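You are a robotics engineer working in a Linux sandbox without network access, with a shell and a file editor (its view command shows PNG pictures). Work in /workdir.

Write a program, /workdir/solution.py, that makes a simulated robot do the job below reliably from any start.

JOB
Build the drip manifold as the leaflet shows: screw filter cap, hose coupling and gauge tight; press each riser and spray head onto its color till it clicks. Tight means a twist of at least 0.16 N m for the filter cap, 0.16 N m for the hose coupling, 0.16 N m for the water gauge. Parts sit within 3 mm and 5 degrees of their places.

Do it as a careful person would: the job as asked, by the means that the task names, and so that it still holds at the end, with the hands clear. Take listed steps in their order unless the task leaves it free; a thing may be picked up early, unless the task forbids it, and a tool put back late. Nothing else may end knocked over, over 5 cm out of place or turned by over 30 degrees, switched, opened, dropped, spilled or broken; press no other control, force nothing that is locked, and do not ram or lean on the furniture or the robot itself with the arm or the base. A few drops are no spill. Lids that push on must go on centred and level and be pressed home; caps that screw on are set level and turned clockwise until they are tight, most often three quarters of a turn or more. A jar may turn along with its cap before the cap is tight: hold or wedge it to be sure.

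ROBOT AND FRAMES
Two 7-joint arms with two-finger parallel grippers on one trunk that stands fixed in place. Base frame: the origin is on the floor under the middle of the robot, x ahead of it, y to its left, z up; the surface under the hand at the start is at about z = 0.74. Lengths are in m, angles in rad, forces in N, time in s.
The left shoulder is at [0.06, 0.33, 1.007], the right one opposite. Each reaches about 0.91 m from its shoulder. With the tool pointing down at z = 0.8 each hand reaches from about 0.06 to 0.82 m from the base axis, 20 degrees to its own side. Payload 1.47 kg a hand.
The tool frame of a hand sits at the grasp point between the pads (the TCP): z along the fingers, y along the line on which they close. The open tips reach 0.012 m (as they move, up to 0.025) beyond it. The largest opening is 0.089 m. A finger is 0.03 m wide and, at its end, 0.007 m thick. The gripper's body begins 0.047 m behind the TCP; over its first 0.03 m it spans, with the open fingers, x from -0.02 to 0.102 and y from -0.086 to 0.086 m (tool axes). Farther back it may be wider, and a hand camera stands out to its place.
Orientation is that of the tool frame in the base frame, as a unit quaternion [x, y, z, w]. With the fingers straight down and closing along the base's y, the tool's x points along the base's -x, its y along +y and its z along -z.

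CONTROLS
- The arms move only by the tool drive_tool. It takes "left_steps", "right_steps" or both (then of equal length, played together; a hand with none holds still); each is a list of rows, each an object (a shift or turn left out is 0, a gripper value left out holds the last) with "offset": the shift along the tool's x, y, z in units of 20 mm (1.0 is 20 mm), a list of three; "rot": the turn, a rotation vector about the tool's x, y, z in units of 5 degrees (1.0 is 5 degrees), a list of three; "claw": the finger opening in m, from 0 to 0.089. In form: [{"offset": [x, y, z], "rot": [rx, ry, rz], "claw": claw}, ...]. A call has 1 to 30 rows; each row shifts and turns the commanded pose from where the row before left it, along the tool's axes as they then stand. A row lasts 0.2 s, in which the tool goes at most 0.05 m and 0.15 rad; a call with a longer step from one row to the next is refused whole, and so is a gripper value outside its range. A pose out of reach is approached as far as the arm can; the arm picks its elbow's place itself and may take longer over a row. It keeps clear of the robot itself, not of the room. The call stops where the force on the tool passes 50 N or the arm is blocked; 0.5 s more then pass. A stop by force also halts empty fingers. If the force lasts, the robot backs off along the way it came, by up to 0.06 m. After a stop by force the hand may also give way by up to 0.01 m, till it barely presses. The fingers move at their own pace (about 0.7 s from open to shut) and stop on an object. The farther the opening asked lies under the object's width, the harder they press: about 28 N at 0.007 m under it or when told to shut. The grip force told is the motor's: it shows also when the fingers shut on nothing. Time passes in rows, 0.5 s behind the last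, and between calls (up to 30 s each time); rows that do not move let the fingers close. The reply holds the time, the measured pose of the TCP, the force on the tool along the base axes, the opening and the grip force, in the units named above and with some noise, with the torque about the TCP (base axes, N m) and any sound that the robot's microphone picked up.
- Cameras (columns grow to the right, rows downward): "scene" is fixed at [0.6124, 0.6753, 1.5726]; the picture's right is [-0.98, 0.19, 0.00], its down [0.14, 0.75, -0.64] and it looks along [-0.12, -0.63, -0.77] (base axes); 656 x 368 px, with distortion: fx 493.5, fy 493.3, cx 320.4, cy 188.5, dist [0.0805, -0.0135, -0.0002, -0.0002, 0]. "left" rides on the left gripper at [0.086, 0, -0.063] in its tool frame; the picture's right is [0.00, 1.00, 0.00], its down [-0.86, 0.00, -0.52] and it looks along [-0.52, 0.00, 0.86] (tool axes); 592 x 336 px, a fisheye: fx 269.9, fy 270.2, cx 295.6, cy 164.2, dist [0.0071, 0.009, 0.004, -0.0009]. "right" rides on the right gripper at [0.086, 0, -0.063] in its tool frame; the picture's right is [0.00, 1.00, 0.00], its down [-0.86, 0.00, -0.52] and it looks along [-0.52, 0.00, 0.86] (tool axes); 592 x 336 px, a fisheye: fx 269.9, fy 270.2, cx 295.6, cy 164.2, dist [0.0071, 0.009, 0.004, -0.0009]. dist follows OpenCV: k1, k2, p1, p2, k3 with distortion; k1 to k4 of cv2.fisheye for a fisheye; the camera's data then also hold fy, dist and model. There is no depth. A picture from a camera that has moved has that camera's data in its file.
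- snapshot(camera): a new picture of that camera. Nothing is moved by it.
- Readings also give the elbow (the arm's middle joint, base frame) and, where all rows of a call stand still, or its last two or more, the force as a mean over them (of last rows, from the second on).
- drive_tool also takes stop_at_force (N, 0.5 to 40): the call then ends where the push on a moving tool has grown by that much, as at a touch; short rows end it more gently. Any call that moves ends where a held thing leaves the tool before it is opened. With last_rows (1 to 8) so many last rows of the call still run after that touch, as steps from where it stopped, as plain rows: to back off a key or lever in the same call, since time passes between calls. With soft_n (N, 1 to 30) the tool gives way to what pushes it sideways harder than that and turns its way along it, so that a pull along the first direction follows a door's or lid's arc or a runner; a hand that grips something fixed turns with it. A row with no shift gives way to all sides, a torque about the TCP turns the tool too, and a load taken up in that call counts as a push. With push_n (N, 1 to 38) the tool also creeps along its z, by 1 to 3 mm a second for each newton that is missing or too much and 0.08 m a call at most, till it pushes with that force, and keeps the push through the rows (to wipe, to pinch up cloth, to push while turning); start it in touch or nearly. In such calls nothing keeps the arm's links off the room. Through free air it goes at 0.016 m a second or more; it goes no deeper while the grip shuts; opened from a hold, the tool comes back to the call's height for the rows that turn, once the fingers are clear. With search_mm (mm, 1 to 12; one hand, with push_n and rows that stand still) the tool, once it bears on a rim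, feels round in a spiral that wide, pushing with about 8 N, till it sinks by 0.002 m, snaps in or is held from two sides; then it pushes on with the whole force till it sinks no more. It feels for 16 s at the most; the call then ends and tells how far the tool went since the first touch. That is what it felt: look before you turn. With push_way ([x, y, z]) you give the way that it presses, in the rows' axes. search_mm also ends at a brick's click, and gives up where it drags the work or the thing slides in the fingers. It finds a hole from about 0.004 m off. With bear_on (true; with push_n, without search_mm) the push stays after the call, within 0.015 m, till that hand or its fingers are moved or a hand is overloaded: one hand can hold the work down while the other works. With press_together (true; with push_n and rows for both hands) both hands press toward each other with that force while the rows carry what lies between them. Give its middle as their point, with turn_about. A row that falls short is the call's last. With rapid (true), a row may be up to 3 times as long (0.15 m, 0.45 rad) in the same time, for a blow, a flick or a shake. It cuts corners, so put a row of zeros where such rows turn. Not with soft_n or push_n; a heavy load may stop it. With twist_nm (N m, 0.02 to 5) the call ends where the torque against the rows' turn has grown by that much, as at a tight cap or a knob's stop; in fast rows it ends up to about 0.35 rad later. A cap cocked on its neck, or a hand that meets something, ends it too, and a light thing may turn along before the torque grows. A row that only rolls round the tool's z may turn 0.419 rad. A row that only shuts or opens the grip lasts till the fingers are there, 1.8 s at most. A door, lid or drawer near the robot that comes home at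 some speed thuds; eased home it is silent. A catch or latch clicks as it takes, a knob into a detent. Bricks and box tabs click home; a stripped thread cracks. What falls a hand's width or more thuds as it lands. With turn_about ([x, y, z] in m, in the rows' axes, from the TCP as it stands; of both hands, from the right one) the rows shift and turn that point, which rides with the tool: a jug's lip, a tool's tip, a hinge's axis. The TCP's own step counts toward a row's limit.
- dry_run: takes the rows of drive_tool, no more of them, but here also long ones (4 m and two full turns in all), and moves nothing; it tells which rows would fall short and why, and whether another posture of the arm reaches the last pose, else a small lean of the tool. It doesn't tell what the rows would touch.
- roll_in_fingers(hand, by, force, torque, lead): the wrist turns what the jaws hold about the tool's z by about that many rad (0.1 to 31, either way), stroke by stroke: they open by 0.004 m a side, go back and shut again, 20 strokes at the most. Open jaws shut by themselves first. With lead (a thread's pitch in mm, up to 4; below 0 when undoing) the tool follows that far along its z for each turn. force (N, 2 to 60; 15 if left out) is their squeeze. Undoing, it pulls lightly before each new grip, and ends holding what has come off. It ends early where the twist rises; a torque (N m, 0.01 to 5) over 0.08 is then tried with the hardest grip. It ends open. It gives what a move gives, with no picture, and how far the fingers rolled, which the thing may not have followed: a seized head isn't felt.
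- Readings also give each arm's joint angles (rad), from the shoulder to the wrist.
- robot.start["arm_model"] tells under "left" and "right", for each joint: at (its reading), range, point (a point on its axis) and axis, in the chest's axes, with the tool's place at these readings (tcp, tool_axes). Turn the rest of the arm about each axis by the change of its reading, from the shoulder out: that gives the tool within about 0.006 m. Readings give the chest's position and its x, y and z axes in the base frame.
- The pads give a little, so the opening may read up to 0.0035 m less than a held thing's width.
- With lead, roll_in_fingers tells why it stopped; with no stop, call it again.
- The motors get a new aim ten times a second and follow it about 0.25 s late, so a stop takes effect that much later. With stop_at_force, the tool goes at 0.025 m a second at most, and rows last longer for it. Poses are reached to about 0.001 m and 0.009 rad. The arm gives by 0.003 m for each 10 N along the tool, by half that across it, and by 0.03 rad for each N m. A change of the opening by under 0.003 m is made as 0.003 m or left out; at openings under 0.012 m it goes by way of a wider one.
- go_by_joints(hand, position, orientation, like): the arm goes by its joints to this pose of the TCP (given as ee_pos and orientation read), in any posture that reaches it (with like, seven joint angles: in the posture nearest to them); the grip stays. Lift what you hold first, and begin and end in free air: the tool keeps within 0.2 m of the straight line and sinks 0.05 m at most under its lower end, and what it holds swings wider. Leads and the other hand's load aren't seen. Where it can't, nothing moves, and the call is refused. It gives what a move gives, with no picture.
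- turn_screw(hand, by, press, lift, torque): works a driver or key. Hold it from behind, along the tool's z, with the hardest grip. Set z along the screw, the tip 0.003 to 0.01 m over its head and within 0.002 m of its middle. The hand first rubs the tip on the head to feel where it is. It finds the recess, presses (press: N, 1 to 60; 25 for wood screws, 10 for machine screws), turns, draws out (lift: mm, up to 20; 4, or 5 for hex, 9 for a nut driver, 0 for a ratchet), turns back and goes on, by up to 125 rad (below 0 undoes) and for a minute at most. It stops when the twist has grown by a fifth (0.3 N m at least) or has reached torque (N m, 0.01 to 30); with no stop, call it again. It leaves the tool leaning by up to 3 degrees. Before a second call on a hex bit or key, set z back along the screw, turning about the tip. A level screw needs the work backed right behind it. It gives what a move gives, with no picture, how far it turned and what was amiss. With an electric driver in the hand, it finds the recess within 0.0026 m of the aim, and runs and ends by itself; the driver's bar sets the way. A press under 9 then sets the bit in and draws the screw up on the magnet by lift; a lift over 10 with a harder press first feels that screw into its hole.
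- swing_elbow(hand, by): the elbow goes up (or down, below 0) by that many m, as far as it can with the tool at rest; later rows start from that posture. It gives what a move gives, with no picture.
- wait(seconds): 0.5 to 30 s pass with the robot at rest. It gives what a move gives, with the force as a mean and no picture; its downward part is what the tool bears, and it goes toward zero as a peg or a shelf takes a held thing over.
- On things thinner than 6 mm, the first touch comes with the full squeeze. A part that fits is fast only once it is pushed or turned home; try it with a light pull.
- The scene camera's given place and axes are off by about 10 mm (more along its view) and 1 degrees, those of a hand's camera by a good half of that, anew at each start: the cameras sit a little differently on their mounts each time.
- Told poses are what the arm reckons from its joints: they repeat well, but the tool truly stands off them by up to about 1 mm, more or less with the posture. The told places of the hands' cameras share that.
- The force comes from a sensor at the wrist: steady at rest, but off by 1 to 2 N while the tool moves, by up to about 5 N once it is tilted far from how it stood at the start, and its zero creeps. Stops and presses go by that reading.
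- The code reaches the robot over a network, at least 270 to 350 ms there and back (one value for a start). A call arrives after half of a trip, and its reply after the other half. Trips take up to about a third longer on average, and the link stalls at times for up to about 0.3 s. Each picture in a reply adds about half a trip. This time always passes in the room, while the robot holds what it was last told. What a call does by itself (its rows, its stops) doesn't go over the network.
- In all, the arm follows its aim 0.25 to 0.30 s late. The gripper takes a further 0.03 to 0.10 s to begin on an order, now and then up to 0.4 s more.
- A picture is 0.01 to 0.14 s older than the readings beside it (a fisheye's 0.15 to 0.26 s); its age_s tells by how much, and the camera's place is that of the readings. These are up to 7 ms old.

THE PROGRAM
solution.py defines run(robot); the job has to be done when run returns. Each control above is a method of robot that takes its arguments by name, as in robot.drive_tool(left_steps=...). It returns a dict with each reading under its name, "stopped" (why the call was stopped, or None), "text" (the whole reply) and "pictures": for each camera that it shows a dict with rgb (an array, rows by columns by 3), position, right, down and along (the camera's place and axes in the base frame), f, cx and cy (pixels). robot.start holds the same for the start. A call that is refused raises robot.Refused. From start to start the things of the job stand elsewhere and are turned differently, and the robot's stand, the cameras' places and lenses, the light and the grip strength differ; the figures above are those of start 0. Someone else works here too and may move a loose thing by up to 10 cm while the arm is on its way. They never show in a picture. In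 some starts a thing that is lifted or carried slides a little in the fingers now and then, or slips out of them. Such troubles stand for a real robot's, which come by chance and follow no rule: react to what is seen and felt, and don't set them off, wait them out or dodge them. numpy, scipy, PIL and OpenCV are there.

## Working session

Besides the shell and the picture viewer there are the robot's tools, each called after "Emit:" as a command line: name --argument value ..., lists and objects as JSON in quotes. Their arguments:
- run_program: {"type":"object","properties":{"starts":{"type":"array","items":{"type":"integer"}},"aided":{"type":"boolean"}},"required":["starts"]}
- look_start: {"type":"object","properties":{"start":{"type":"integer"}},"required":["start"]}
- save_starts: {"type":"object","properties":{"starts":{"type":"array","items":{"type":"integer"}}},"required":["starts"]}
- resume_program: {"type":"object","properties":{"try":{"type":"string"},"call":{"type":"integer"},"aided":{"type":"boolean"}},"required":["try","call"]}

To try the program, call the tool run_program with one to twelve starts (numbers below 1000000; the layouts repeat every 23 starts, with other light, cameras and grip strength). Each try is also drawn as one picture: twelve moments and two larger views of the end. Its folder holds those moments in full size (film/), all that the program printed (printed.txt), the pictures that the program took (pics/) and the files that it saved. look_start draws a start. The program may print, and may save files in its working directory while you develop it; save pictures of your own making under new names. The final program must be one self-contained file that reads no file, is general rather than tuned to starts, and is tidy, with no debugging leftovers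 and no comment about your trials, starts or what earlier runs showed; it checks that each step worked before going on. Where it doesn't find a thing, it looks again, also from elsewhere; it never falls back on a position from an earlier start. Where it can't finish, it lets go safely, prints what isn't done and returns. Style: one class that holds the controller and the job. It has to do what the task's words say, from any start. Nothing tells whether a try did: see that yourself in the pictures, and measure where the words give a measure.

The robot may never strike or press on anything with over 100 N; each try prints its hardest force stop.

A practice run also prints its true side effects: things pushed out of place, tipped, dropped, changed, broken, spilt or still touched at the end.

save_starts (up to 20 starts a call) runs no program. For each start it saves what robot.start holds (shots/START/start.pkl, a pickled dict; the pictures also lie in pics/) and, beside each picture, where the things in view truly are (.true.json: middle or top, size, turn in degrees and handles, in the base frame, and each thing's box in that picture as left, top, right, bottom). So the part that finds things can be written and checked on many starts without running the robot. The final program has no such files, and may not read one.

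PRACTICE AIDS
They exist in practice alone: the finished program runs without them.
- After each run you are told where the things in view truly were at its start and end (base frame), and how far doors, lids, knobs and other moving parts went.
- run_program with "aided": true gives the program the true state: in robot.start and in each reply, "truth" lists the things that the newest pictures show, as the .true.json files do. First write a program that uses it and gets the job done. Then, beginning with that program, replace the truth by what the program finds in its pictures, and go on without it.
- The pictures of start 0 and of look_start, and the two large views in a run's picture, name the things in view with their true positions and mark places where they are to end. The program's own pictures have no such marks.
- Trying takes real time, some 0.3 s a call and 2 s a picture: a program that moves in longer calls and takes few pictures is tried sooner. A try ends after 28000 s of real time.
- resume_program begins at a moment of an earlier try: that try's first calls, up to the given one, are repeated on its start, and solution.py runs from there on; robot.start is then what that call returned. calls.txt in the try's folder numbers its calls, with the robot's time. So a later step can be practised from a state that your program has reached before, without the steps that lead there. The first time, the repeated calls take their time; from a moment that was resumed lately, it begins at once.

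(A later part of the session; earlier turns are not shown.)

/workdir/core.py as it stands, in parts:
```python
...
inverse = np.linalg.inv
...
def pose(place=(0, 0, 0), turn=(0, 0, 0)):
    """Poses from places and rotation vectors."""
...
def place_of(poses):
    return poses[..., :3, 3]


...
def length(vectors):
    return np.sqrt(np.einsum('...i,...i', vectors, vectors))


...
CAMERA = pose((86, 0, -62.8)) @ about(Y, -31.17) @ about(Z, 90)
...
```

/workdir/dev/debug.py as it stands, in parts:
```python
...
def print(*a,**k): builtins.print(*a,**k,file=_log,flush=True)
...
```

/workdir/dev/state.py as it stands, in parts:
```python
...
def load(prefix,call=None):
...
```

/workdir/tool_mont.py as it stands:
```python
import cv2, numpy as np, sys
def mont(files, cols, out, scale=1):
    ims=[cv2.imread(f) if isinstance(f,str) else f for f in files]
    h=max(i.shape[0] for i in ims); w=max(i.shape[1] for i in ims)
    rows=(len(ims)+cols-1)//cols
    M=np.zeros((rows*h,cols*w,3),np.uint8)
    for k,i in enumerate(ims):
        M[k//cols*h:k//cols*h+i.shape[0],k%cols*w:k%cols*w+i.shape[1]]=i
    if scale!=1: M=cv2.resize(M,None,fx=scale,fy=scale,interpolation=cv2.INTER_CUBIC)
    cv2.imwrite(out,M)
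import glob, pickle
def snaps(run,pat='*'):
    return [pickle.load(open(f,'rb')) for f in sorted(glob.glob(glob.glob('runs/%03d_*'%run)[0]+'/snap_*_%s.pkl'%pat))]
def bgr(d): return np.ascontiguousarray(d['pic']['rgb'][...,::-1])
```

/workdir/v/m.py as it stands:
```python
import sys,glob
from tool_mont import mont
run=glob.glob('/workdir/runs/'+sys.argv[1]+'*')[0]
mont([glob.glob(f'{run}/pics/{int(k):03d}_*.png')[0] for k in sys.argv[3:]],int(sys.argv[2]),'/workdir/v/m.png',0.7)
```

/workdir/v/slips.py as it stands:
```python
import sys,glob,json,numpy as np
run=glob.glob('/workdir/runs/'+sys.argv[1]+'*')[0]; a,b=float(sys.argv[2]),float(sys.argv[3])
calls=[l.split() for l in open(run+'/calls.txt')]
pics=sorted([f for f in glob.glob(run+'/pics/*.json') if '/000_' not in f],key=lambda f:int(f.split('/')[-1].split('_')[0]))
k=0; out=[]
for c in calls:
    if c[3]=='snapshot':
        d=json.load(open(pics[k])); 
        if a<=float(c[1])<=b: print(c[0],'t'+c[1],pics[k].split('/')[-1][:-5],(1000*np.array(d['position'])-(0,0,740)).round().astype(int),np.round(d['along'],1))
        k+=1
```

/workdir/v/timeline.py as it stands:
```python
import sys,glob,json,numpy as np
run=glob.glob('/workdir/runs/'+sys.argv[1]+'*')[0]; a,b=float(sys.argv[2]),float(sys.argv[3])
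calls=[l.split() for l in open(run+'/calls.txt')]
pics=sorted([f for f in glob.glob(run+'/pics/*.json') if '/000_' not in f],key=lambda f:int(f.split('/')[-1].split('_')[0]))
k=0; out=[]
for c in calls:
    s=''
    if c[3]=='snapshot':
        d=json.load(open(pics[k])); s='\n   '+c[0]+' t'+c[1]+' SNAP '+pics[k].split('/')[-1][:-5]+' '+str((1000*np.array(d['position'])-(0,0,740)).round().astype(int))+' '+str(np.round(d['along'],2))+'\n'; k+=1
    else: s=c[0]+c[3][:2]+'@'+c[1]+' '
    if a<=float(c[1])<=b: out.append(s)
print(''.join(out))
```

```bash
cd /workdir && cat src/b_shapes.py src/b2_parts.py
```

```text
# ---------------------------------------------------------------- the things of the job

def lathe(*corners, at=np.eye(4)):
    """A turned piece: corners (height, radius, paint of the face that follows) about its z."""
    profile = np.array([corner[:2] for corner in corners], float)
    middle = (profile[:, 0].min() + profile[:, 0].max()) / 2
    return Record(pose=at, profile=profile, paints=[corner[2] for corner in corners[:-1]],
                  middle=np.array([0, 0, middle, 1]), size=length(profile - (middle, 0)).max())


def box(low, high, paint='unknown', at=np.eye(4)):
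    bounds = np.array([low, high], float)
    return Record(pose=at, profile=None, bounds=bounds, paints=[paint],
                  middle=np.append(bounds.mean(0), 1), size=length(bounds[1] - bounds[0]) / 2)


def moved(shape, by):
    return [Record(**{**vars(piece), 'pose': by @ piece.pose}) for piece in shape]


def convex_bits(piece):
    """The corners of convex bodies that make up the piece."""
    if piece.profile is None:
        across, along, up = piece.bounds.T
        levels = np.linspace(*up, int((up[1] - up[0]) / 8) + 2)
        rings = np.array([grid(across, along, (level,)) for level in levels])
    else:
        circle = about(Z, np.arange(0, 360, 22.5))[:, :3, 0]
        rings = piece.profile[:, None, 1:] * circle + piece.profile[:, None, :1] * Z
    return apply(piece.pose, np.concatenate([rings[:-1], rings[1:]], 1))


# ---------------------------------------------------------------- the height map

CELL = 2.0
MAP_CORNER = np.array([100.0, -700.0])
MAP_SIZE = (500, 700)


def cells_of(points):
    cells = np.rint((points[..., :2] - MAP_CORNER) / CELL).astype(int)
    return np.clip(cells[..., 0], 0, MAP_SIZE[0] - 1), np.clip(cells[..., 1], 0, MAP_SIZE[1] - 1)


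def heights_of(shape):
    """The shape seen from above, as the height of its top in every cell of the map."""
    heights = np.zeros(MAP_SIZE, np.int16)
    bits = [bit for piece in shape for bit in convex_bits(piece)]
    for bit in sorted(bits, key=lambda bit: bit[:, 2].max()):
        hull = cv2.convexHull(np.stack(cells_of(bit)[::-1], 1).astype(np.int32))
        cv2.fillConvexPoly(heights, hull, int(round(bit[:, 2].max())))
    return heights


def widened(heights):
    """Copies of the map with everything on it grown by some margins."""
    maps = {0: heights}
    for k in range(1, 41):
        heights = cv2.dilate(heights, cv2.getStructuringElement(
            cv2.MORPH_CROSS if k % 2 else cv2.MORPH_RECT, (3, 3)))
        if k * CELL in (2, 6, 16, 56, 80):
            maps[k * CELL] = heights
    return maps


def tightened(maps):
    """The maps with less room to spare."""
    return {**maps, 2: maps[0], 6: maps[2]}


def intrusion(maps, points, margin, on_table=False):
    """How deep the deepest of each set of points lies within the margin round things."""
    heights = maps[margin][cells_of(points)]
    floor = heights + (margin * (heights > 0) if on_table else margin)
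    return np.maximum(floor - points[..., 2], 0).max(-1)


def nearness(maps, points, least, liked, on_table=False):
    """A cost that grows as points come nearer to things than is liked, and is inf within the least margin."""
    cost = np.minimum(intrusion(maps, points, liked, on_table) / (liked - least), 1.5)
    return np.where(intrusion(maps, points, least, on_table) > 0, np.inf, cost)


# ---------------------------------------------------------------- the kit

COLOURS = ('red', 'yellow', 'green', 'blue')
INLET, HOUSING, GAUGE_PORT = -150, -85, -15
SOCKETS = dict(zip(COLOURS, (40, 77, 114, 151)))
RISER_LENGTHS = dict(zip(COLOURS, (66, 81, 96, 111)))
RISER_FOOT = 50
MANIFOLD = [
    box((-179.6, -44.8, 0), (179.6, 44.8, 18), 'board'),
    lathe((-169, 0, 'grey'), (-169, 15.5, 'grey'), (-134.5, 15.5, 'grey'), (-134.5, 13.5, 'grey'),
          (164.5, 13.5, 'grey'), (164.5, 15.7, 'grey'), (174.5, 15.7, 'grey'), (174.5, 0),
          at=pose(31.4 * Z) @ about(Y, 90)),
    lathe((31, 14, 'grey'), (60, 14, 'grey'), (60, 9.7, 'grey'), (72, 9.7, 'grey'), (72, 0),
          at=pose(INLET * X)),
    lathe((18, 20.9, 'black'), (69, 20.9, 'black'), (69, 16, 'black'), (79.5, 16, 'black'), (79.5, 0),
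          at=pose(HOUSING * X)),
    lathe((31, 10.8, 'grey'), (64, 10.8, 'grey'), (64, 0), at=pose(GAUGE_PORT * X)),
    *(box((x - 15.6, -42, 18), (x + 15.6, -22.2, 18.3), colour) for colour, x in SOCKETS.items()),
    *(lathe((31, 10.3, 'grey'), (56.5, 10.3, colour), (61.1, 10.3, colour), (61.1, 6.3, colour),
            (59.9, 6.3, 'grey'), (RISER_FOOT, 6.3, 'grey'), (RISER_FOOT, 0), at=pose(x * X))
      for colour, x in SOCKETS.items()),
]
GAUGE_BLOCK = box((-25, -25, 0), (25, 25, 17), 'pale wood')
SCREEN = lathe((0, 0, 'rust'), (0, 11.5, 'unknown'), (1.7, 12.9, 'rust'), (6.7, 12.9, 'unknown'), (21.2, 12.9, 'rust'),
               (24.8, 12.9, 'unknown'), (39.3, 12.9, 'rust'), (44.3, 12.9, 'unknown'), (46, 11.5, 'rust'), (46, 0))
FAR_SCREEN = lathe((0, 0, 'orange'), (0, 12.9, 'orange'), (6.3, 12.9, 'unknown'), (39.3, 12.9, 'orange'),
                   (44.3, 12.9, 'orange'), (46, 11.5, 'orange'), (46, 0))
CAP = lathe((0, 0, 'dark'), (0, 21.5, 'dark'), (25.4, 21.5, 'dark'), (28, 19.5, 'dark'), (28, 0))
COUPLING = lathe((0, 0, 'brass'), (0, 15, 'brass'), (14, 15, 'brass'), (14, 12.5, 'brass'),
                 (17, 12.5, 'brass'), (17, 8.7, 'brass'), (28.5, 8.7, 'brass'), (28.5, 7.5, 'brass'),
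                 (33, 7.5, 'dark'), (35, 7.5, 'brass'), (40, 7.5, 'brass'), (40, 0))
STEM = (0, 0, 'gold'), (0, 5, 'gold'), (11, 5, 'gold'), (11, 8.4, 'gold'), (18, 8.4, 'steel'), (18, 19, 'unknown')
GAUGE = lathe(*STEM, (20, 21, 'unknown'), (36.5, 21, 'slate'), (37.9, 19.2, 'bright'), (37.9, 1.7, 'dark'), (37.9, 0))
FAR_GAUGE = lathe(*STEM, (20, 21, 'unknown'), (38, 19.8, 'white'), (38, 0))
LYING_GAUGE = lathe(*STEM[:-1], (18, 19, 'steel'), (20, 21, 'steel'), (37, 21, 'steel'), (38, 19.8, 'steel'), (38, 0))


def riser_shape(top, colour):
    return lathe((0, 0, 'unknown'), (0, 3.6, 'unknown'), (2.2, 5.6, 'dark'), (12.2, 5.6, colour),
                 (12.2, 7.9, colour), (13, 8.8, colour), (27.3, 8.8, colour), (28.1, 7.9, colour),
                 (28.1, 6.25, 'dark'), (top - 8.6, 6.25, 'dark'), (top - 8.6, 4, colour),
                 (top - 1.2, 4, colour), (top, 2.8, colour), (top, 0))


def head_shape(colour, groove):
    return lathe((9, 0, 'dark'), (9, 4, 'dark'), (1.5, 4, colour), (0, 5.5, colour), (0, 8.3, colour),
                 (13.4, 8.3, colour), (14.7, 6.7, groove), (14.7, 2.3, 'dark'), (17.5, 2.3, groove),
                 (20.3, 8, colour), (20.8, 8, colour), (20.8, 0))


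def resting(piece, tilt, floor=0.0):
    """The piece's pose when it lies at this tilt with its middle over the origin."""
    lying = about(Y, tilt) @ pose(-piece.middle[:3])
    return raised(lying, floor - apply(lying, convex_bits(piece).reshape(-1, 3))[:, 2].min())


def new_part(name, piece, paint, spot, tilts, floor=0.0, pitch=0.0, pushes=(), from_afar=None, lying=None,
             shading=None, marks=(), propped=(), **figures):
    """A part of the kit.

    It rests at one of the tilts (upright on this floor) and is found by a paint round a spot of its axis,
    unless marks give another paint, spot and radius for that tilt. After a fall it may also be propped on a
    block, at a tilt and a floor. It may look like another piece from afar, or like another piece and paint
    when lying.

    It is gripped over a span of its axis where it has a width, no lower than lowest. It goes onto a port: its
    foot meets the rim, has gone in once below taken, is set down to its seat, and ends at home. On the way it
    gets pushes: each a force, and the height over the rim that the foot has to be under. A spray head stays
    upright only once it is wedged.
    """
    top, radius = piece.profile.max(0)
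    return Record(name=name, piece=piece, paint=paint, spot=spot, top=top, radius=radius, pitch=pitch, pushes=pushes,
                  from_afar=from_afar or piece, lying=lying, shading=shading, **figures,
                  marks=[dict(marks).get(tilt, (paint, spot, radius)) for tilt in tilts],
                  rests=np.array([resting(piece, tilt, 0 if tilt else floor) for tilt in tilts]),
                  propped=[resting(piece, *way) for way in propped], state='lost', at=None, known=False)


def kit():
    """The parts, in the leaflet's order."""
    firmly, to_wedge = ((10, 2), (16, -1.5)), ((10, 5), (15, 5), (19, 5))
    parts = [
        new_part('filter screen', SCREEN, 'orange', 45, (0, 90), span=(36, 46), width=25.6, lowest=36.5,
                 port=HOUSING, rim=80, taken=63, seat=46, home=46, pushes=firmly, from_afar=FAR_SCREEN),
        new_part('filter cap', CAP, 'slate', 27, (0, 90), span=(7, 28), width=44, lowest=6,
                 port=HOUSING, rim=80, taken=80, seat=78, home=70, pitch=2, marks={90: ('dark', 14, 21)}),
        new_part('hose coupling', COUPLING, 'brass', 12, (104, 0, 180), span=(0, 14), width=30, lowest=-7,
                 port=INLET, rim=73, taken=73, seat=71, home=62, pitch=2),
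        new_part('water gauge', GAUGE, 'white', 38, (0, 51, 90, 180), span=(21, 38), width=42, lowest=4,
                 port=GAUGE_PORT, rim=64, taken=62, seat=60, home=54, pitch=1.5,
                 from_afar=FAR_GAUGE, lying=(LYING_GAUGE, 'steel'),
                 marks={51: ('steel', 28, 16), 90: ('steel', 28, 16), 180: ('gold', 10, 8)}),
    ]
    near = {colour: 'gold' if colour == 'yellow' else colour for colour in COLOURS}
    for colour, top in RISER_LENGTHS.items():
        parts.append(new_part(colour + ' riser', riser_shape(top, near[colour]), colour, 20,
                              (0, 90 + np.degrees(3.1 / (top - 36))), floor=7,
                              propped=((90, 16.4), (90 + np.degrees(np.arcsin(23.3 / (top - 29))), 0)),
                              span=(top - 36, top - 9), width=12.5, lowest=30,
                              port=SOCKETS[colour], rim=61.5, taken=56.7, seat=RISER_FOOT + 2, home=RISER_FOOT,
                              pushes=firmly, from_afar=riser_shape(top, colour)))
    for colour, top in RISER_LENGTHS.items():
        rim = RISER_FOOT + top
        parts.append(new_part(colour + ' spray head', head_shape(near[colour], near[colour]), colour, 10,
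                              (90, 0, 180), span=(0, 13), width=16.6, lowest=-30,
                              port=SOCKETS[colour], rim=rim, taken=rim - 1.5, seat=rim - 3.5, home=rim - 9,
                              pushes=to_wedge, from_afar=head_shape(colour, colour),
                              shading=head_shape(colour, 'dark')))
    return parts


def middle_of(part, at):
    return place_of(at @ pose(part.top / 2 * Z))


def end_for_end(part, at):
    return at @ pose(part.top * Z, np.pi * X)


def floor_under(part, at):
    return apply(at, convex_bits(part.piece).reshape(-1, 3))[:, 2].min()


def hold_of(part, slant, along, depth):
    """The part's pose in the tool's axes when the point that far along it lies this deep in the fingers."""
    inside = pose((fingertip(part.width) - np.asarray(depth))[..., None] * Z)
    return inside @ about(Y, 180 - slant) @ pose(-np.asarray(along)[..., None] * Z)


def pad_corners(part, holds):
    """The corners of the pads in the part's axes."""
    return apply(inverse(holds), grid((-15, 15), (0,), fingertip(part.width) - np.array([0, 30])))


def holds_for(part, rest):
    """The best hold at each slant for the part where it rests like this, and the cost of each."""
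    tip, (low, high) = fingertip(part.width), part.span
    lying, floor = abs(rest[2, 2]) < 0.9, floor_under(part, rest)
    choices = grid(np.arange(low - 10, high + 10, 1.0), np.arange(0, 16, 0.5))
    holds, costs = [], []
    for slant in np.outer((-1, 1), np.arange(40, 101, 5)).flat if lying else np.arange(-30, 31, 10):
        trial = hold_of(part, slant, *choices.T)
        line = apply(trial, np.linspace(low, high, 14)[:, None] * Z)
        inside = np.clip(np.minimum(15 - np.abs(line[..., 0]), tip - line[..., 2]) / 5, 0, 1)
        middle = (line * inside[..., None]).sum(1) / (inside.sum(1)[:, None] + 1e-9)
        cost = (4 * (1 - inside.mean(1)) + 0.05 * np.abs(middle[:, 0]) + 0.01 * np.abs(tip - middle[:, 2] - 12)
                + (0 if lying else abs(slant) / 15))
        pads = pad_corners(part, trial)
        floors = [apply(rest @ about(Z, spin), pads)[..., 2].min(1) for spin in (0, 180)]
        cost[(pads[..., 2].min(1) < part.lowest) | (np.maximum(*floors) < floor + 1.3)] = np.inf
        cost[line[:, -1, 2] < -20] = np.inf
        if cost.min() < 2.5 or not lying:
            holds.append(trial[cost.argmin()])
            costs.append(cost.min())
    return np.array(holds), np.array(costs)


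def makeshift_holds(part):
    """Widths, holds and costs of pinches that will do for moving a part: across it, or from end to end.

    A part that stands on its head is best taken askew, so that it can be laid on its side. Pads on a riser's
    shaft must keep off its collar.
    """
    across, ends = about(Y, np.arange(0, 360, 15))[:, None], about(X, (-90, 90))[:, None]
    kinds = [(part.width, across, np.linspace(*part.span, 5)[1:-1])]
    if abs(part.at[2, 2]) < 0.3 and part.top < OPEN - 7:
        kinds.append((part.top, ends, [part.top / 2]))
    if 'riser' in part.name:
        kinds.append((2 * part.radius, across, [part.spot]))
    shift, depth = grid((-13, -9, -5, 0, 5, 9, 13), (3, 5, 7, 11)).T
    for width, turns, alongs in kinds:
        inside = pose(np.outer(shift, X) + np.outer(fingertip(width) - depth, Z))
        holds = inside[:, None] @ (turns @ pose(-np.outer(alongs, Z))).reshape(-1, 4, 4)
        askew = 20 * np.abs(holds[..., 2, 2] - 0.7) * (part.at[2, 2] < -0.9)
        holds, cost = holds.reshape(-1, 4, 4), ((np.abs(shift) / 8 + 6 / depth)[:, None] + askew).ravel()
        if 'riser' in part.name and width == part.width:
            cost[pad_corners(part, holds)[..., 2].min(1) < part.lowest] = np.inf
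        yield width, holds, cost


def turning_hold(part, slant):
    """The deepest hold at this slant that stays above the port, with the axis through the pads."""
    depth, angle = 12, np.radians(slant)
    return hold_of(part, slant, max(part.span[0] - 1, 1) + depth * np.cos(angle) + 15 * abs(np.sin(angle)), depth)
```

```bash
cd /workdir && ./py v/slips.py 063_start268 690 765 | tr '\n' ';' | sed 's/  */ /g'; echo; echo; ./py v/slips.py 063_start266 1030 1066 | tr '\n' ';'| sed 's/  */ /g'; echo; ./py v/timeline.py 063_start266 1040 1066 | grep -v SNAP | tr '\n' ' '; echo;  ./py v/slips.py 063_start276 1290 1372 | tr '\n' ';'| sed 's/  */ /g'; ./py v/m.py 063_start268 3 430 432 437 447 467 486
```

```text
319 t692.1 362_right [567 18 248] [-0. 0.5 -0.9];332 t712.5 376_right [ 661 -154 200] [-0.5 0. -0.9];334 t715.8 378_right [ 663 -156 159] [-0.5 0. -0.9];337 t719.8 381_right [ 662 -155 135] [-0.5 0. -0.9];344 t728.8 388_right [645 -89 308] [-0.3 0.2 -0.9];347 t734.8 392_right [604 12 307] [-0.1 -0.3 -0.9];350 t741.1 395_right [ 659 -213 308] [-0.3 0.2 -0.9];353 t747.6 398_right [ 518 -113 307] [-0.1 -0.3 -0.9];358 t758.6 403_left [499 76 307] [-0.3 -0.1 -0.9];

547 t1045.4 599_right [ 801 -307 198] [ 0.3 0.4 -0.9];549 t1048.9 601_right [ 801 -308 158] [ 0.3 0.4 -0.9];552 t1053.0 604_right [ 803 -308 134] [ 0.3 0.4 -0.9];
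545dr@1043.7 546dr@1045.0  548dr@1048.5  550dr@1051.3 551dr@1052.6  553dr@1054.7 554dr@1057.8 555dr@1060.8 556dr@1062.3 557dr@1062.8 558dr@1065.8  
682 t1299.4 737_right [ 664 -156 290] [-0.4 0.4 -0.9];689 t1311.6 744_right [ 601 -386 148] [-0.4 0.4 -0.8];691 t1315.0 746_right [ 602 -386 107] [-0.4 0.4 -0.8];694 t1319.3 749_right [ 601 -387 83] [-0.4 0.4 -0.8];701 t1328.8 756_right [ 581 -310 307] [-0.3 0.2 -0.9];704 t1334.6 759_right [ 540 -208 307] [-0.1 -0.3 -0.9];707 t1340.3 762_right [ 560 -318 307] [-0.3 0.2 -0.9];710 t1346.6 765_right [ 442 -154 307] [-0.1 -0.4 -0.9];715 t1356.4 771_left [586 24 306] [-0.3 -0.1 -0.9];720 t1369.0 776_right [702 51 307] [-0.1 -0.4 -0.9];
```

```bash
cd /workdir && cat src/d_finding.py
```

```text
# ---------------------------------------------------------------- finding things on the table

SPOT = 2 * CELL
SPOTS = grid(*(corner + SPOT * np.arange(size // 2) for corner, size in zip(MAP_CORNER, MAP_SIZE)), (0,))
SPOTS = SPOTS.reshape(MAP_SIZE[0] // 2, MAP_SIZE[1] // 2, 3)


def best_of(scored):
    return max(scored, key=lambda entry: entry[0])


def read_paints(picture, in_the_way=()):
    """Note at half size how the picture fits each paint, and how far its view is free."""
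    pixels = np.dstack(np.meshgrid(*(np.arange(0, size, 2) for size in picture.rgb.shape[1::-1])))
    ways = rays_through(picture, pixels[::2, ::2])
    depth = np.minimum(free_sight(picture, ways.reshape(-1, 3), in_the_way), 9000).reshape(ways.shape[:2])
    depth = cv2.resize(cv2.erode(np.float32(depth), None), pixels.shape[1::-1], interpolation=cv2.INTER_NEAREST)
    picture.depth = depth * in_view(picture, pixels)
    fits = paint_fits(picture.rgb[::2, ::2] * picture.gains)
    picture.fits = np.ascontiguousarray(np.moveaxis(np.uint8(255 * fits), -1, 0))


def sightings(picture, level, paint):
    """For the spots of a level plane: how well each shows the paint, and how well it is seen."""
    points = np.float32(apply(inverse(picture.camera), SPOTS + level * Z))
    pixels, distance = np.float32(project(picture, points) / 2), length(points)
    seen = cv2.remap(picture.depth, pixels, None, cv2.INTER_NEAREST) > distance
    fit = cv2.remap(picture.fits[PAINT_NUMBER[paint]], pixels, None, cv2.INTER_LINEAR) / 255
    return fit * seen, seen * np.minimum(300 / distance, 1) ** 2


def votes(pictures, level, paint):
    """How well the pictures agree that the paint lies at each spot of a level plane."""
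    total, weight = 0, 0.2
    for picture in pictures:
        fit, seen = sightings(picture, level, paint)
        total, weight = total + fit * seen, weight + seen
    return total / weight


def blurred(values, by):
    return cv2.GaussianBlur(np.float32(values), None, by / SPOT)


def best_match(marks, yaws):
    """The pose on the table at which marks, each a map and a place on the thing, add up highest."""
    found = []
    for turned in about(Z, yaws):
        match = sum(np.roll(values, np.rint(-turned[:2, :2] @ place / SPOT).astype(int), (0, 1))
                    for values, place in marks)
        found.append((match.max(), pose(SPOTS.reshape(-1, 3)[match.argmax()]) @ turned))
    return best_of(found)[1]


def rough_manifold(pictures):
    """The manifold by its coloured tags and rings."""
    marks = [(blurred(votes(pictures, level, colour), 5), (x, y))
             for colour, x in SOCKETS.items() for level, y in ((18, -32), (60, 0))]
    board = blurred(votes(pictures, 18, 'board'), 5) / 4
    marks += [(board, place) for place in grid((-160, -50, 60, 160), (32,))]
    return best_match(marks, np.arange(0, 360, 3))


def calibrate(pictures, manifold):
    """The score and pose of the manifold, fitted together with the way each camera sits on its hand."""
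    def placed(numbers):
        return manifold @ pose(numbers[..., :3], numbers[..., 3:4] * Z)

    def mount(numbers, hand):
        own = numbers[..., 4 + 6 * HANDS.index(hand):]
        return pose(own[..., :3], own[..., 3:6])

    numbers, score = align(
        MANIFOLD, pictures, lambda n, picture: inverse(picture.camera @ mount(n, picture.hand)) @ placed(n),
        [8, 8, 0.1, 0.04] + 2 * [3, 3, 4, 0.008, 0.008, 0.008], (9, 5, 3, 2, 2))
    return score, placed(numbers), {hand: mount(numbers, hand) for hand in HANDS}


def leaflets(pictures, manifold):
    """The shapes of the sheets of paper that lean back behind the line of the manifold."""
    bare = sum(fit * (seen > 0.2) for fit, seen in (sightings(p, 0, 'wood') for p in pictures)) > 0.8
    spots = apply(inverse(manifold), SPOTS)
    paper = ~bare & (blurred(votes(pictures, 0, 'white'), 6) > 0.25) & (np.abs(spots[..., 1] - 95) < 50)
    paper = cv2.morphologyEx(np.uint8(paper), cv2.MORPH_OPEN, np.ones((3, 3))) > 0
    count, labels = cv2.connectedComponents(cv2.dilate(np.uint8(paper), np.ones((9, 9))))
    shape = []
    for sheet in (spots[paper & (labels == k)] for k in range(1, count)):
        (left, front, _), right = np.percentile(sheet, 0.5, axis=0) - SPOT, sheet[:, 0].max() + SPOT
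        before = (left < spots[..., 0]) & (spots[..., 0] < right) & (np.abs(spots[..., 1] - front + 60) < 60)
        if len(sheet) * SPOT ** 2 > 3000 and bare[before].mean() > 0.15:
            at = manifold @ pose(front * Y)
            shape += [box((left, 0, 0), (right, 3, 300), at=at @ about(X, -27)),
                      box((left, 135, 0), (right, 200, 268), at=at)]
    return shape


def refit(shape, at, pictures, in_the_way, turn=0.03):
    """The score and pose of a shape that stands on the table near this pose."""
    def placed(numbers):
        return at @ pose(numbers[..., :3], numbers[..., 3:] * Z)

    numbers, score = align(shape, pictures, lambda n, picture: inverse(picture.camera) @ placed(n),
                           (4, 4, 0.03, turn), (8, 4, 2, 2), in_the_way)
    return score, placed(numbers)


def blocks(pictures, parts, in_the_way):
    """The shapes of the gauge's block, a pale square with a hole, and of the one that holds the risers."""
    pale = votes(pictures, 17, 'pale wood')
    marks = [(pale, place[::way]) for place in grid((-18, -8, 8, 18), (-18, 18)) for way in (1, -1)]
    marks += [(-pale, place[::way]) for place in grid((-12, 12), (-33, 33)) for way in (1, -1)]
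    square = best_match(marks + [(-4 * pale, (0, 0))], np.arange(0, 90, 10))
    near = nearest_views(pictures, place_of(square) + 20 * Z, in_the_way)
    shape = moved([GAUGE_BLOCK], best_of(refit([GAUGE_BLOCK], square @ about(Z, yaw), near, in_the_way, 0.2)
                                         for yaw in (0, 30, 60))[1])
    feet = [place_of(part.at) * (1, 1, 0) for part in parts
            if part.at is not None and 'riser' in part.name and part.at[2, 2] > 0.9]
    if len(feet) > 1:
        apart, one, other = best_of((length(other - one), one, other) for one in feet for other in feet)
        row = pose(one, np.arctan2(*(other - one)[1::-1]) * Z)
        shape.append(box((-24, -24, 0), (apart + 24, 24, 19), at=row))
    return shape


def grown(mask, by):
    """The mask of spots with a border of this width added, or taken off if it is below 0."""
    disc = cv2.getStructuringElement(cv2.MORPH_ELLIPSE, (2 * int(abs(by) / SPOT) + 1,) * 2)
    return (cv2.dilate if by > 0 else cv2.erode)(np.uint8(mask), disc) > 0


def table_and_clutter(pictures, known):
    """Where the table is, and a height map of the things on it that are not known.

    Things with shiny sides mirror the wood; they are told by their bright tops, except near the table's edge, where
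    the room shows behind.
    """
    bare = cv2.medianBlur(np.uint8(votes(pictures, 0, 'wood') > 0.3), 3)
    _, labels, figures, _ = cv2.connectedComponentsWithStats(1 - bare)
    small = (figures[:, cv2.CC_STAT_AREA] * SPOT ** 2 < 30000)[labels] & (bare == 0)
    explained = grown(heights_of(known)[::2, ::2] > 0, 20)
    _, labels, figures, _ = cv2.connectedComponentsWithStats(np.uint8(grown((bare > 0) | small | explained, -16)))
    table = grown(labels == 1 + figures[1:, cv2.CC_STAT_AREA].argmax(), 24) & ((bare > 0) | small)
    bright = votes(pictures, 52, 'white') > 0.5
    shiny = grown(grown(grown(bright & grown(table, -40) & ~explained, 8), -20), 16)
    return table, np.kron(np.int16(55) * (small & ~explained | shiny), np.ones((2, 2), np.int16))


def free_places(table, maps, room, near):
    """Some places on the table, close to a point, that have this much room round them."""
    free = cv2.distanceTransform(np.uint8(table & (maps[0][::2, ::2] == 0)), cv2.DIST_L2, 5) * SPOT
    cost = np.where(free > 0.6 * room, length(SPOTS - near) + 15 * np.maximum(room - free, 0), np.inf)
    places = []
    while len(places) < 7 and np.isfinite(cost.min()):
        places.append(SPOTS.reshape(-1, 3)[cost.argmin()])
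        cost[length(SPOTS - places[-1]) < 60] = np.inf
    return np.reshape(places, (-1, 3))


def sees(picture, place, in_the_way):
    point = apply(inverse(picture.camera), place[None])
    return (in_view(picture, project(picture, point), 12)
            & (free_sight(picture, unit(point), in_the_way) > length(point)))[0]


def nearest_views(pictures, place, in_the_way):
    """The three pictures that show the place from closest by."""
    showing = [picture for picture in pictures if sees(picture, place, in_the_way)]
    return sorted(showing, key=lambda picture: length(place_of(picture.camera) - place))[:3]


def settle(part, at, pictures, in_the_way, reaches=(5, 3, 2), spread=4.0):
    """Shift and turn the part on the table till it matches the pictures; its score and pose."""
    middle = apply(at, part.spot * Z[None])[0]
    close = any(length(place_of(picture.camera) - middle) < 200 for picture in pictures)
    stands = abs(at[2, 2]) > 0.9
    piece, paint = part.lying if part.lying and not stands else (part.piece if close else part.from_afar, part.paint)

    def placed(numbers):
        return pose(middle + numbers[..., :3], numbers[..., 3:] * Z) @ pose(-middle) @ at

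    numbers, score = align([piece], pictures, lambda n, picture: inverse(picture.camera) @ placed(n),
                           (spread, spread, 1e-3, 0.4), reaches, in_the_way)
    at = placed(numbers)
    score = np.sqrt(score * likeness(piece, paint, at, pictures, in_the_way))
    if part.shading:
        score *= 0.88 + 0.25 * shade_match(part.shading, at, pictures, in_the_way)
    stands_oddly = stands and abs(part.rests[0][2, 2]) < 0.9
    return score * (0.88 if stands_oddly else 1), at


def spins_of(rest, step=45):
    """The rest turned all ways round that look different."""
    return about(Z, np.arange(0, 360, step if abs(rest[2, 2]) < 0.9 else 360)) @ rest


def right_way_up(part, at, pictures, in_the_way):
    """The pose or its reverse: a standing spray head has the same outline either way up, but its hole is dark."""
    if not part.shading or abs(at[2, 2]) < 0.99:
        return at
    return max((at, end_for_end(part, at)),
               key=lambda way: shade_match(part.shading, way, pictures, in_the_way) + 0.08 * way[2, 2])


def best_rest(part, score, at, pictures, in_the_way):
    """The given score and pose, unless the part matches better another way round in the same place."""
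    if len(part.rests) > 2:
        under = pose(middle_of(part, at) * (1, 1, 0) + floor_under(part, at) * Z)
        other = best_of(settle(part, turned, pictures, in_the_way, (6, 3, 2))
                        for rest in part.rests for turned in under @ spins_of(rest))
        if other[0] > score + 0.02:
            score, at = other
    return score, right_way_up(part, at, pictures, in_the_way)


def confirm(part, at, picture, in_the_way):
    """The best score and pose of the part near this pose."""
    return best_rest(part, *settle(part, at, [picture], in_the_way, (10, 5, 3, 2)), [picture], in_the_way)


def search(part, pictures, in_the_way, allowed, floor=0):
    """The best score and pose of the part on this floor, among the allowed spots where its paint shows."""
    found, ways = [], list(zip(raised(part.rests, floor), part.marks))
    if part.known and not floor:
        ways += [(rest, part.marks[0]) for rest in part.propped]
    for rest, (paint, mark, radius) in ways:
        across, _, level = apply(rest, mark * Z[None])[0]
        shown = votes(pictures, level, paint)
        peaks = (blurred(shown, 0.5 * radius) - 0.8 * blurred(shown, 1.5 * radius)) * allowed
        tops = np.flatnonzero((peaks == cv2.dilate(peaks, np.ones((7, 7)))) & (peaks > max(0.08, 0.4 * peaks.max())))
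        for top in sorted(tops, key=lambda k: -peaks.flat[k])[:5]:
            spot = SPOTS.reshape(-1, 3)[top]
            near = nearest_views(pictures, spot + level * Z, in_the_way)
            tries = [settle(part, at, near[:1], in_the_way, (5, 3))
                     for at in pose(spot) @ spins_of(pose(-across * X) @ rest)]
            for score, at in sorted(tries, key=lambda entry: -entry[0])[:3]:
                if score > 0.2:
                    score, at = settle(part, at, near, in_the_way, (3, 2, 2))
                    found.append((score * (1 if part.known or paint == part.paint else 0.6), at, near))
    found = [entry for entry in found if allowed[tuple(k // 2 for k in cells_of(middle_of(part, entry[1])))]]
    score, at, near = best_of([(0.0, None, []), *found])
    return best_rest(part, score, at, near, in_the_way) if near else (score, at)


def on_port(part, port, pictures, in_the_way):
    """The best score and pose of the part if it has stayed on its port, where a spray head may have tipped."""
    near = nearest_views(pictures, place_of(port) + (part.rim + 12) * Z, in_the_way)
    poses = [raised(port, part.seat), raised(port, part.home)]
    if 'head' in part.name:
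        yaws, tilts = grid(np.arange(0, 360, 45), (28, 46)).T
        poses += list(raised(port, part.rim) @ about(Z, yaws) @ about(Y, tilts))
    return best_of([(0.0, None), *(settle(part, at, near, in_the_way, (4, 2, 2), 1.0) for at in poses if near)])


def refit_hold(part, hold, picture, ways):
    """The score and hold of the part between the fingers, which may have turned a little and gone about these ways."""
    middle = apply(hold, np.mean(part.span) * Z[None])[0]

    def held(numbers):
        return pose(middle + numbers[..., 1:] @ ways, numbers[..., :1] * Y) @ pose(-middle) @ hold

    numbers, score = align([part.piece], [picture], lambda n, _: inverse(picture.camera) @ picture.tool @ held(n),
                           (0.015, 1, 1, 1), (8, 4, 2, 2))
    hold = held(numbers)
    return np.sqrt(score * likeness(part.piece, part.paint, picture.tool @ hold, [picture])), hold
```

View /workdir/v/m.png

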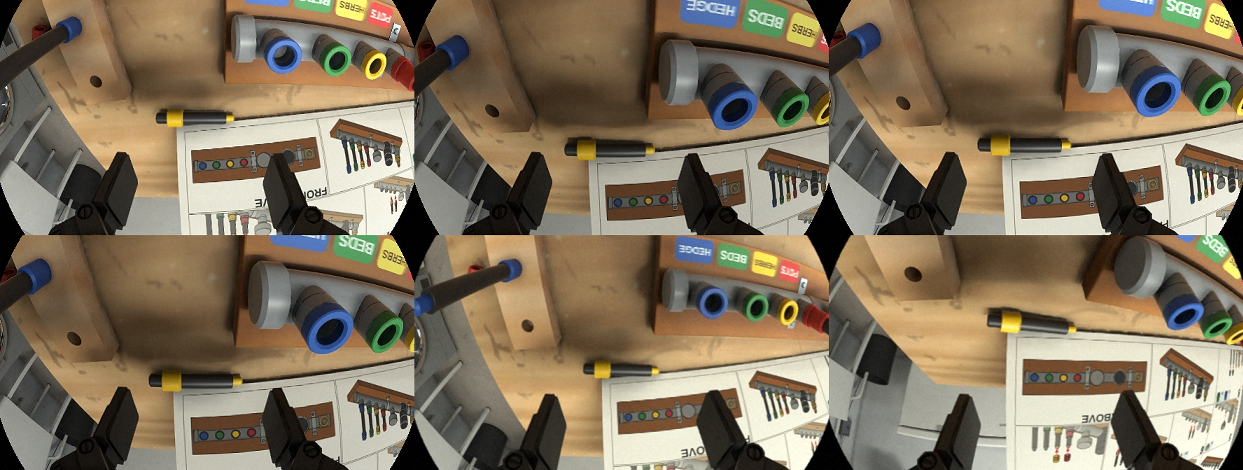

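```bash
cd /workdir && ./py - <<'E'
import sys,glob
sys.path.insert(0,'v')
from tool_mont import mont
g=lambda r,k: glob.glob(f'/workdir/runs/{r}/pics/{k:03d}_*.png')[0]
mont([g('063_start266',k) for k in (601,604,611)]+[g('063_start276',k) for k in (746,749,756)]+[g('063_start276',k) for k in (759,762,776)],3,'/workdir/v/m.png',0.7)
E
cat dev/drop.py dev/drop2.py; cat mk.sh; ls dev v | tr '\n' ' ' | cut -c1-2500
```

```text
DROPPED=set(); _pick=Debug.pick; _fit=Debug.fit
def _p(s,part):
    _pick(s,part)
    if s.held and part.name not in DROPPED:
        DROPPED.add(part.name); hand=s.held.hand; rng=np.random.default_rng(int(1000*s.state['time']))
        s.lift(hand,12); tool=s.tool(hand)
        s.move(hand,tool@about(Y,rng.choice([-1,1])*rng.uniform(10,32)),stop_at_force=3)
        s.held=None; s.grip(hand,part.width+25); s.lift(hand,30); s.grip(hand,0)
        part.state,part.at,s.fumbled='lost',s.tool(hand),hand
        raise RuntimeError('DROP '+part.name)
def _f(s,part):
    if 'head' in part.name and [p for p in s.parts if p.name==part.name.split()[0]+' riser'][0].state!='done': return True
    r=_fit(s,part)
    if not r:
        print('Giving up',part.name)
        for step in (s.put_down,s.let_go):
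            if s.held: s.attempt(step)
    return True
Debug.pick=_p; Debug.fit=_f

DROPPED=set(); _pick=Debug.pick; _fit=Debug.fit
def _p(s,part):
    _pick(s,part)
    if s.held and part.name not in DROPPED:
        DROPPED.add(part.name); hand=s.held.hand; rng=np.random.default_rng(int(1000*s.state['time']))
        s.lift(hand,12); tool=s.tool(hand)
        s.move(hand,tool@about(Y,rng.choice([-1,1])*rng.uniform(10,32)),stop_at_force=3)
        s.held=None; s.grip(hand,part.width+25); s.lift(hand,30); s.grip(hand,0)
        part.state,part.at,s.fumbled='lost',s.tool(hand),hand
        raise RuntimeError('DROP '+part.name)
def _f(s,part):
    if 'head' not in part.name and 'riser' not in part.name: return True
    if 'head' in part.name and [p for p in s.parts if p.name==part.name.split()[0]+' riser'][0].state!='done': return True
    r=_fit(s,part)
    if not r:
        print('Giving up',part.name)
        for step in (s.put_down,s.let_go):
            if s.held: s.attempt(step)
    return True
Debug.pick=_p; Debug.fit=_f
#!/bin/bash
# mk.sh [final | RUN CALL]
cd /workdir
cat src/a_geometry.py src/b_shapes.py src/b2_parts.py src/c_vision.py src/d_finding.py src/e_motion.py src/f_job.py > core.py
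if [ "$1" = final ]; then cp core.py solution.py; else
 { cat core.py; if [ -n "$1" ]; then echo "RESUME,CALL='$(ls -d /workdir/runs/$1*|head -1)',$2"; else echo "RESUME=None"; fi; cat dev/debug.py; [ -n "$3" ] && cat dev/$3.py; } > solution.py; fi
python3 -m py_compile solution.py && wc -l core.py
dev: base0.py cam0.py closeups.py collect.py deaf.py debug.py dims.py drop.py drop2.py edit.py exp0.py fake.py fake2.py holds.py holdset.py kin0.py label.py off.py only.py pixels.pkl pixels.py poses.pkl probe.py prof.py retest.py scores.py seat.py state.py stop_gauge.py t1.py t2.py t_grasp.py t_hold.py t_search.py topple.py until.py until3.py util.py x1.py  v: A213.pkl A218.pkl a.png a.py aims.py astray.py b.png c1.txt c2.txt cal.py cal2.py cam.py cam2.py cam3.py clk.py clut.py cy.py depths.py dir.py drag.py drag2.py e.py e1.py e11.py e12.py e13.py e14.py e15.py e16.py e17.py e18.py e2.py e3.py e4.py final_v1.py final_v2.py final_v3.py final_v4.py first.py flip.py foot.py gl.py headfoot.py heads.py heads2.py k30.py lean.png lean.py lean2.py m.png m.py m1.png man68.py manmove.py near.py near2.py op.py op2.py p.py perch.py rec.py rt.py s213.py s218.py s218b.py sb.py slide.py slips.py st.py sum.py t.py t2.py tight.py tilt.py timeline.py updown.py updown2.py w.py w2.py w3.py w4.py w5.py w6.py 
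```

View /workdir/v/m.png

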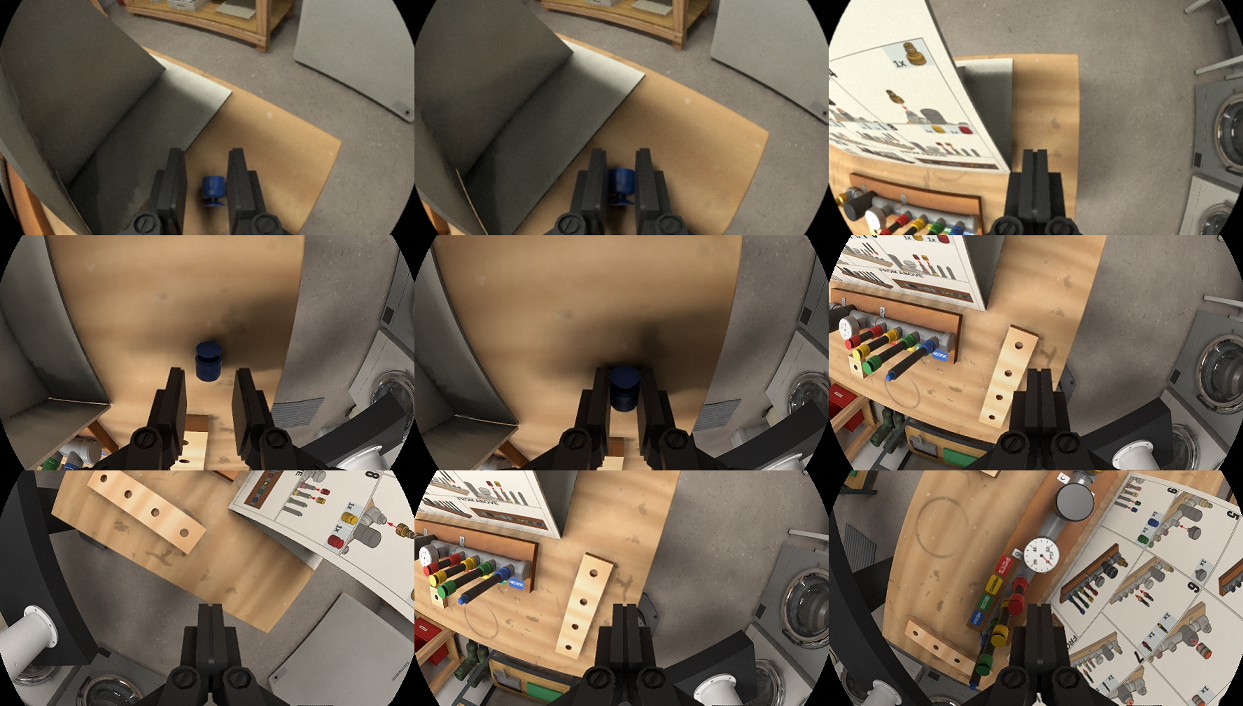

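```bash
cd /workdir && cat > v/falls.py <<'E'
import sys,glob,json,numpy as np,re,os
sys.path.insert(0,'/workdir')
from core import *
for run in sorted(glob.glob('/workdir/runs/0[4-9]*')):
    txt=open(run+'/printed.txt').read()
    if 'slipped' not in txt or not os.path.exists(run+'/calls.txt'): continue
    calls=[l.split() for l in open(run+'/calls.txt')]
    pics=sorted([f for f in glob.glob(run+'/pics/*.json') if '/000_' not in f],key=lambda f:int(f.split('/')[-1].split('_')[0]))
    idx=[i for i,c in enumerate(calls) if c[3]=='snapshot']
    P=[]
    for i,f in zip(idx,pics):
        d=json.load(open(f)); cam=np.eye(4); cam[:3,0],cam[:3,1],cam[:3,2],cam[:3,3]=d['right'],d['down'],d['along'],1000*np.array(d['position'])-(0,0,740)
        P.append((i,cam,cam@inverse(CAMERA),place_of(cam@pose(190*Z))))
    names=re.findall(r'the (.*) slipped',txt); out=[]
    for k in range(14,len(P)-1):
        i,cam,tool,t=P[k]
        if abs(t[2]-130)<3 and not abs(P[k-1][3][2]-130)<3 and P[k-1][2][2,3]<75 and calls[i-3][3]=='drive_tool' and calls[i-5][3]=='dry_run':
            j=k
            while j<len(P)-1 and abs(P[j][3][2]-130)<3: j+=1
            times=[float(c[1]) for c in calls[P[k-1][0]:i]]
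            out.append(f"pick {place_of(P[k-1][2]).round()} stop {t[:2].round()} next {place_of(P[j][2])[:2].round()} d={length(place_of(P[j][2])[:2]-t[:2]):.0f} looks={j-k} dur={float(calls[i-4][1])-float(calls[i-5][1]):.1f} call {calls[i-4][0]}")
    print(run[14:],names); [print('    ',o) for o in out]
E
./py v/falls.py 2>&1 | sed 's/  */ /g; s/\. / /g; s/\.\]/]/g'
```

```text
047_start204 ['water gauge']
 pick [467 306 40] stop [639 95] next [624 182] d=88 looks=2 dur=4.0 call 199
047_start210 ['hose coupling']
 pick [504 292 31] stop [576 184] next [593 174] d=20 looks=1 dur=4.3 call 160
052_start219 ['hose coupling']
 pick [540 318 30] stop [517 330] next [641 397] d=141 looks=1 dur=3.6 call 140
057_start232 ['green riser']
057_start235 ['red riser']
 pick [ 735 -191 28] stop [ 709 -170] next [ 714 -187] d=18 looks=1 dur=2.3 call 261
057_start239 ['green spray head']
058_start242 ['hose coupling']
 pick [539 317 30] stop [540 321] next [543 326] d=6 looks=1 dur=1.6 call 140
058_start243 ['hose coupling']
 pick [612 296 31] stop [634 250] next [588 264] d=48 looks=1 dur=2.6 call 141
058_start250 ['red riser']
058_start251 ['hose coupling']
062_start262 ['red riser']
063_start266 ['blue spray head']
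 pick [ 800 -287 29] stop [ 794 -277] next [659 324] d=616 looks=179 dur=3.0 call 555
063_start268 ['yellow riser']
 pick [ 576 -154 72] stop [586 -54] next [614 -61] d=28 looks=10 dur=2.2 call 340
063_start273 ['hose coupling']
 pick [620 280 32] stop [617 299] next [598 293] d=20 looks=1 dur=1.7 call 140
063_start276 ['hose coupling', 'blue spray head']
 pick [ 542 -318 28] stop [ 522 -276] next [847 287] d=650 looks=52 dur=2.9 call 697
```

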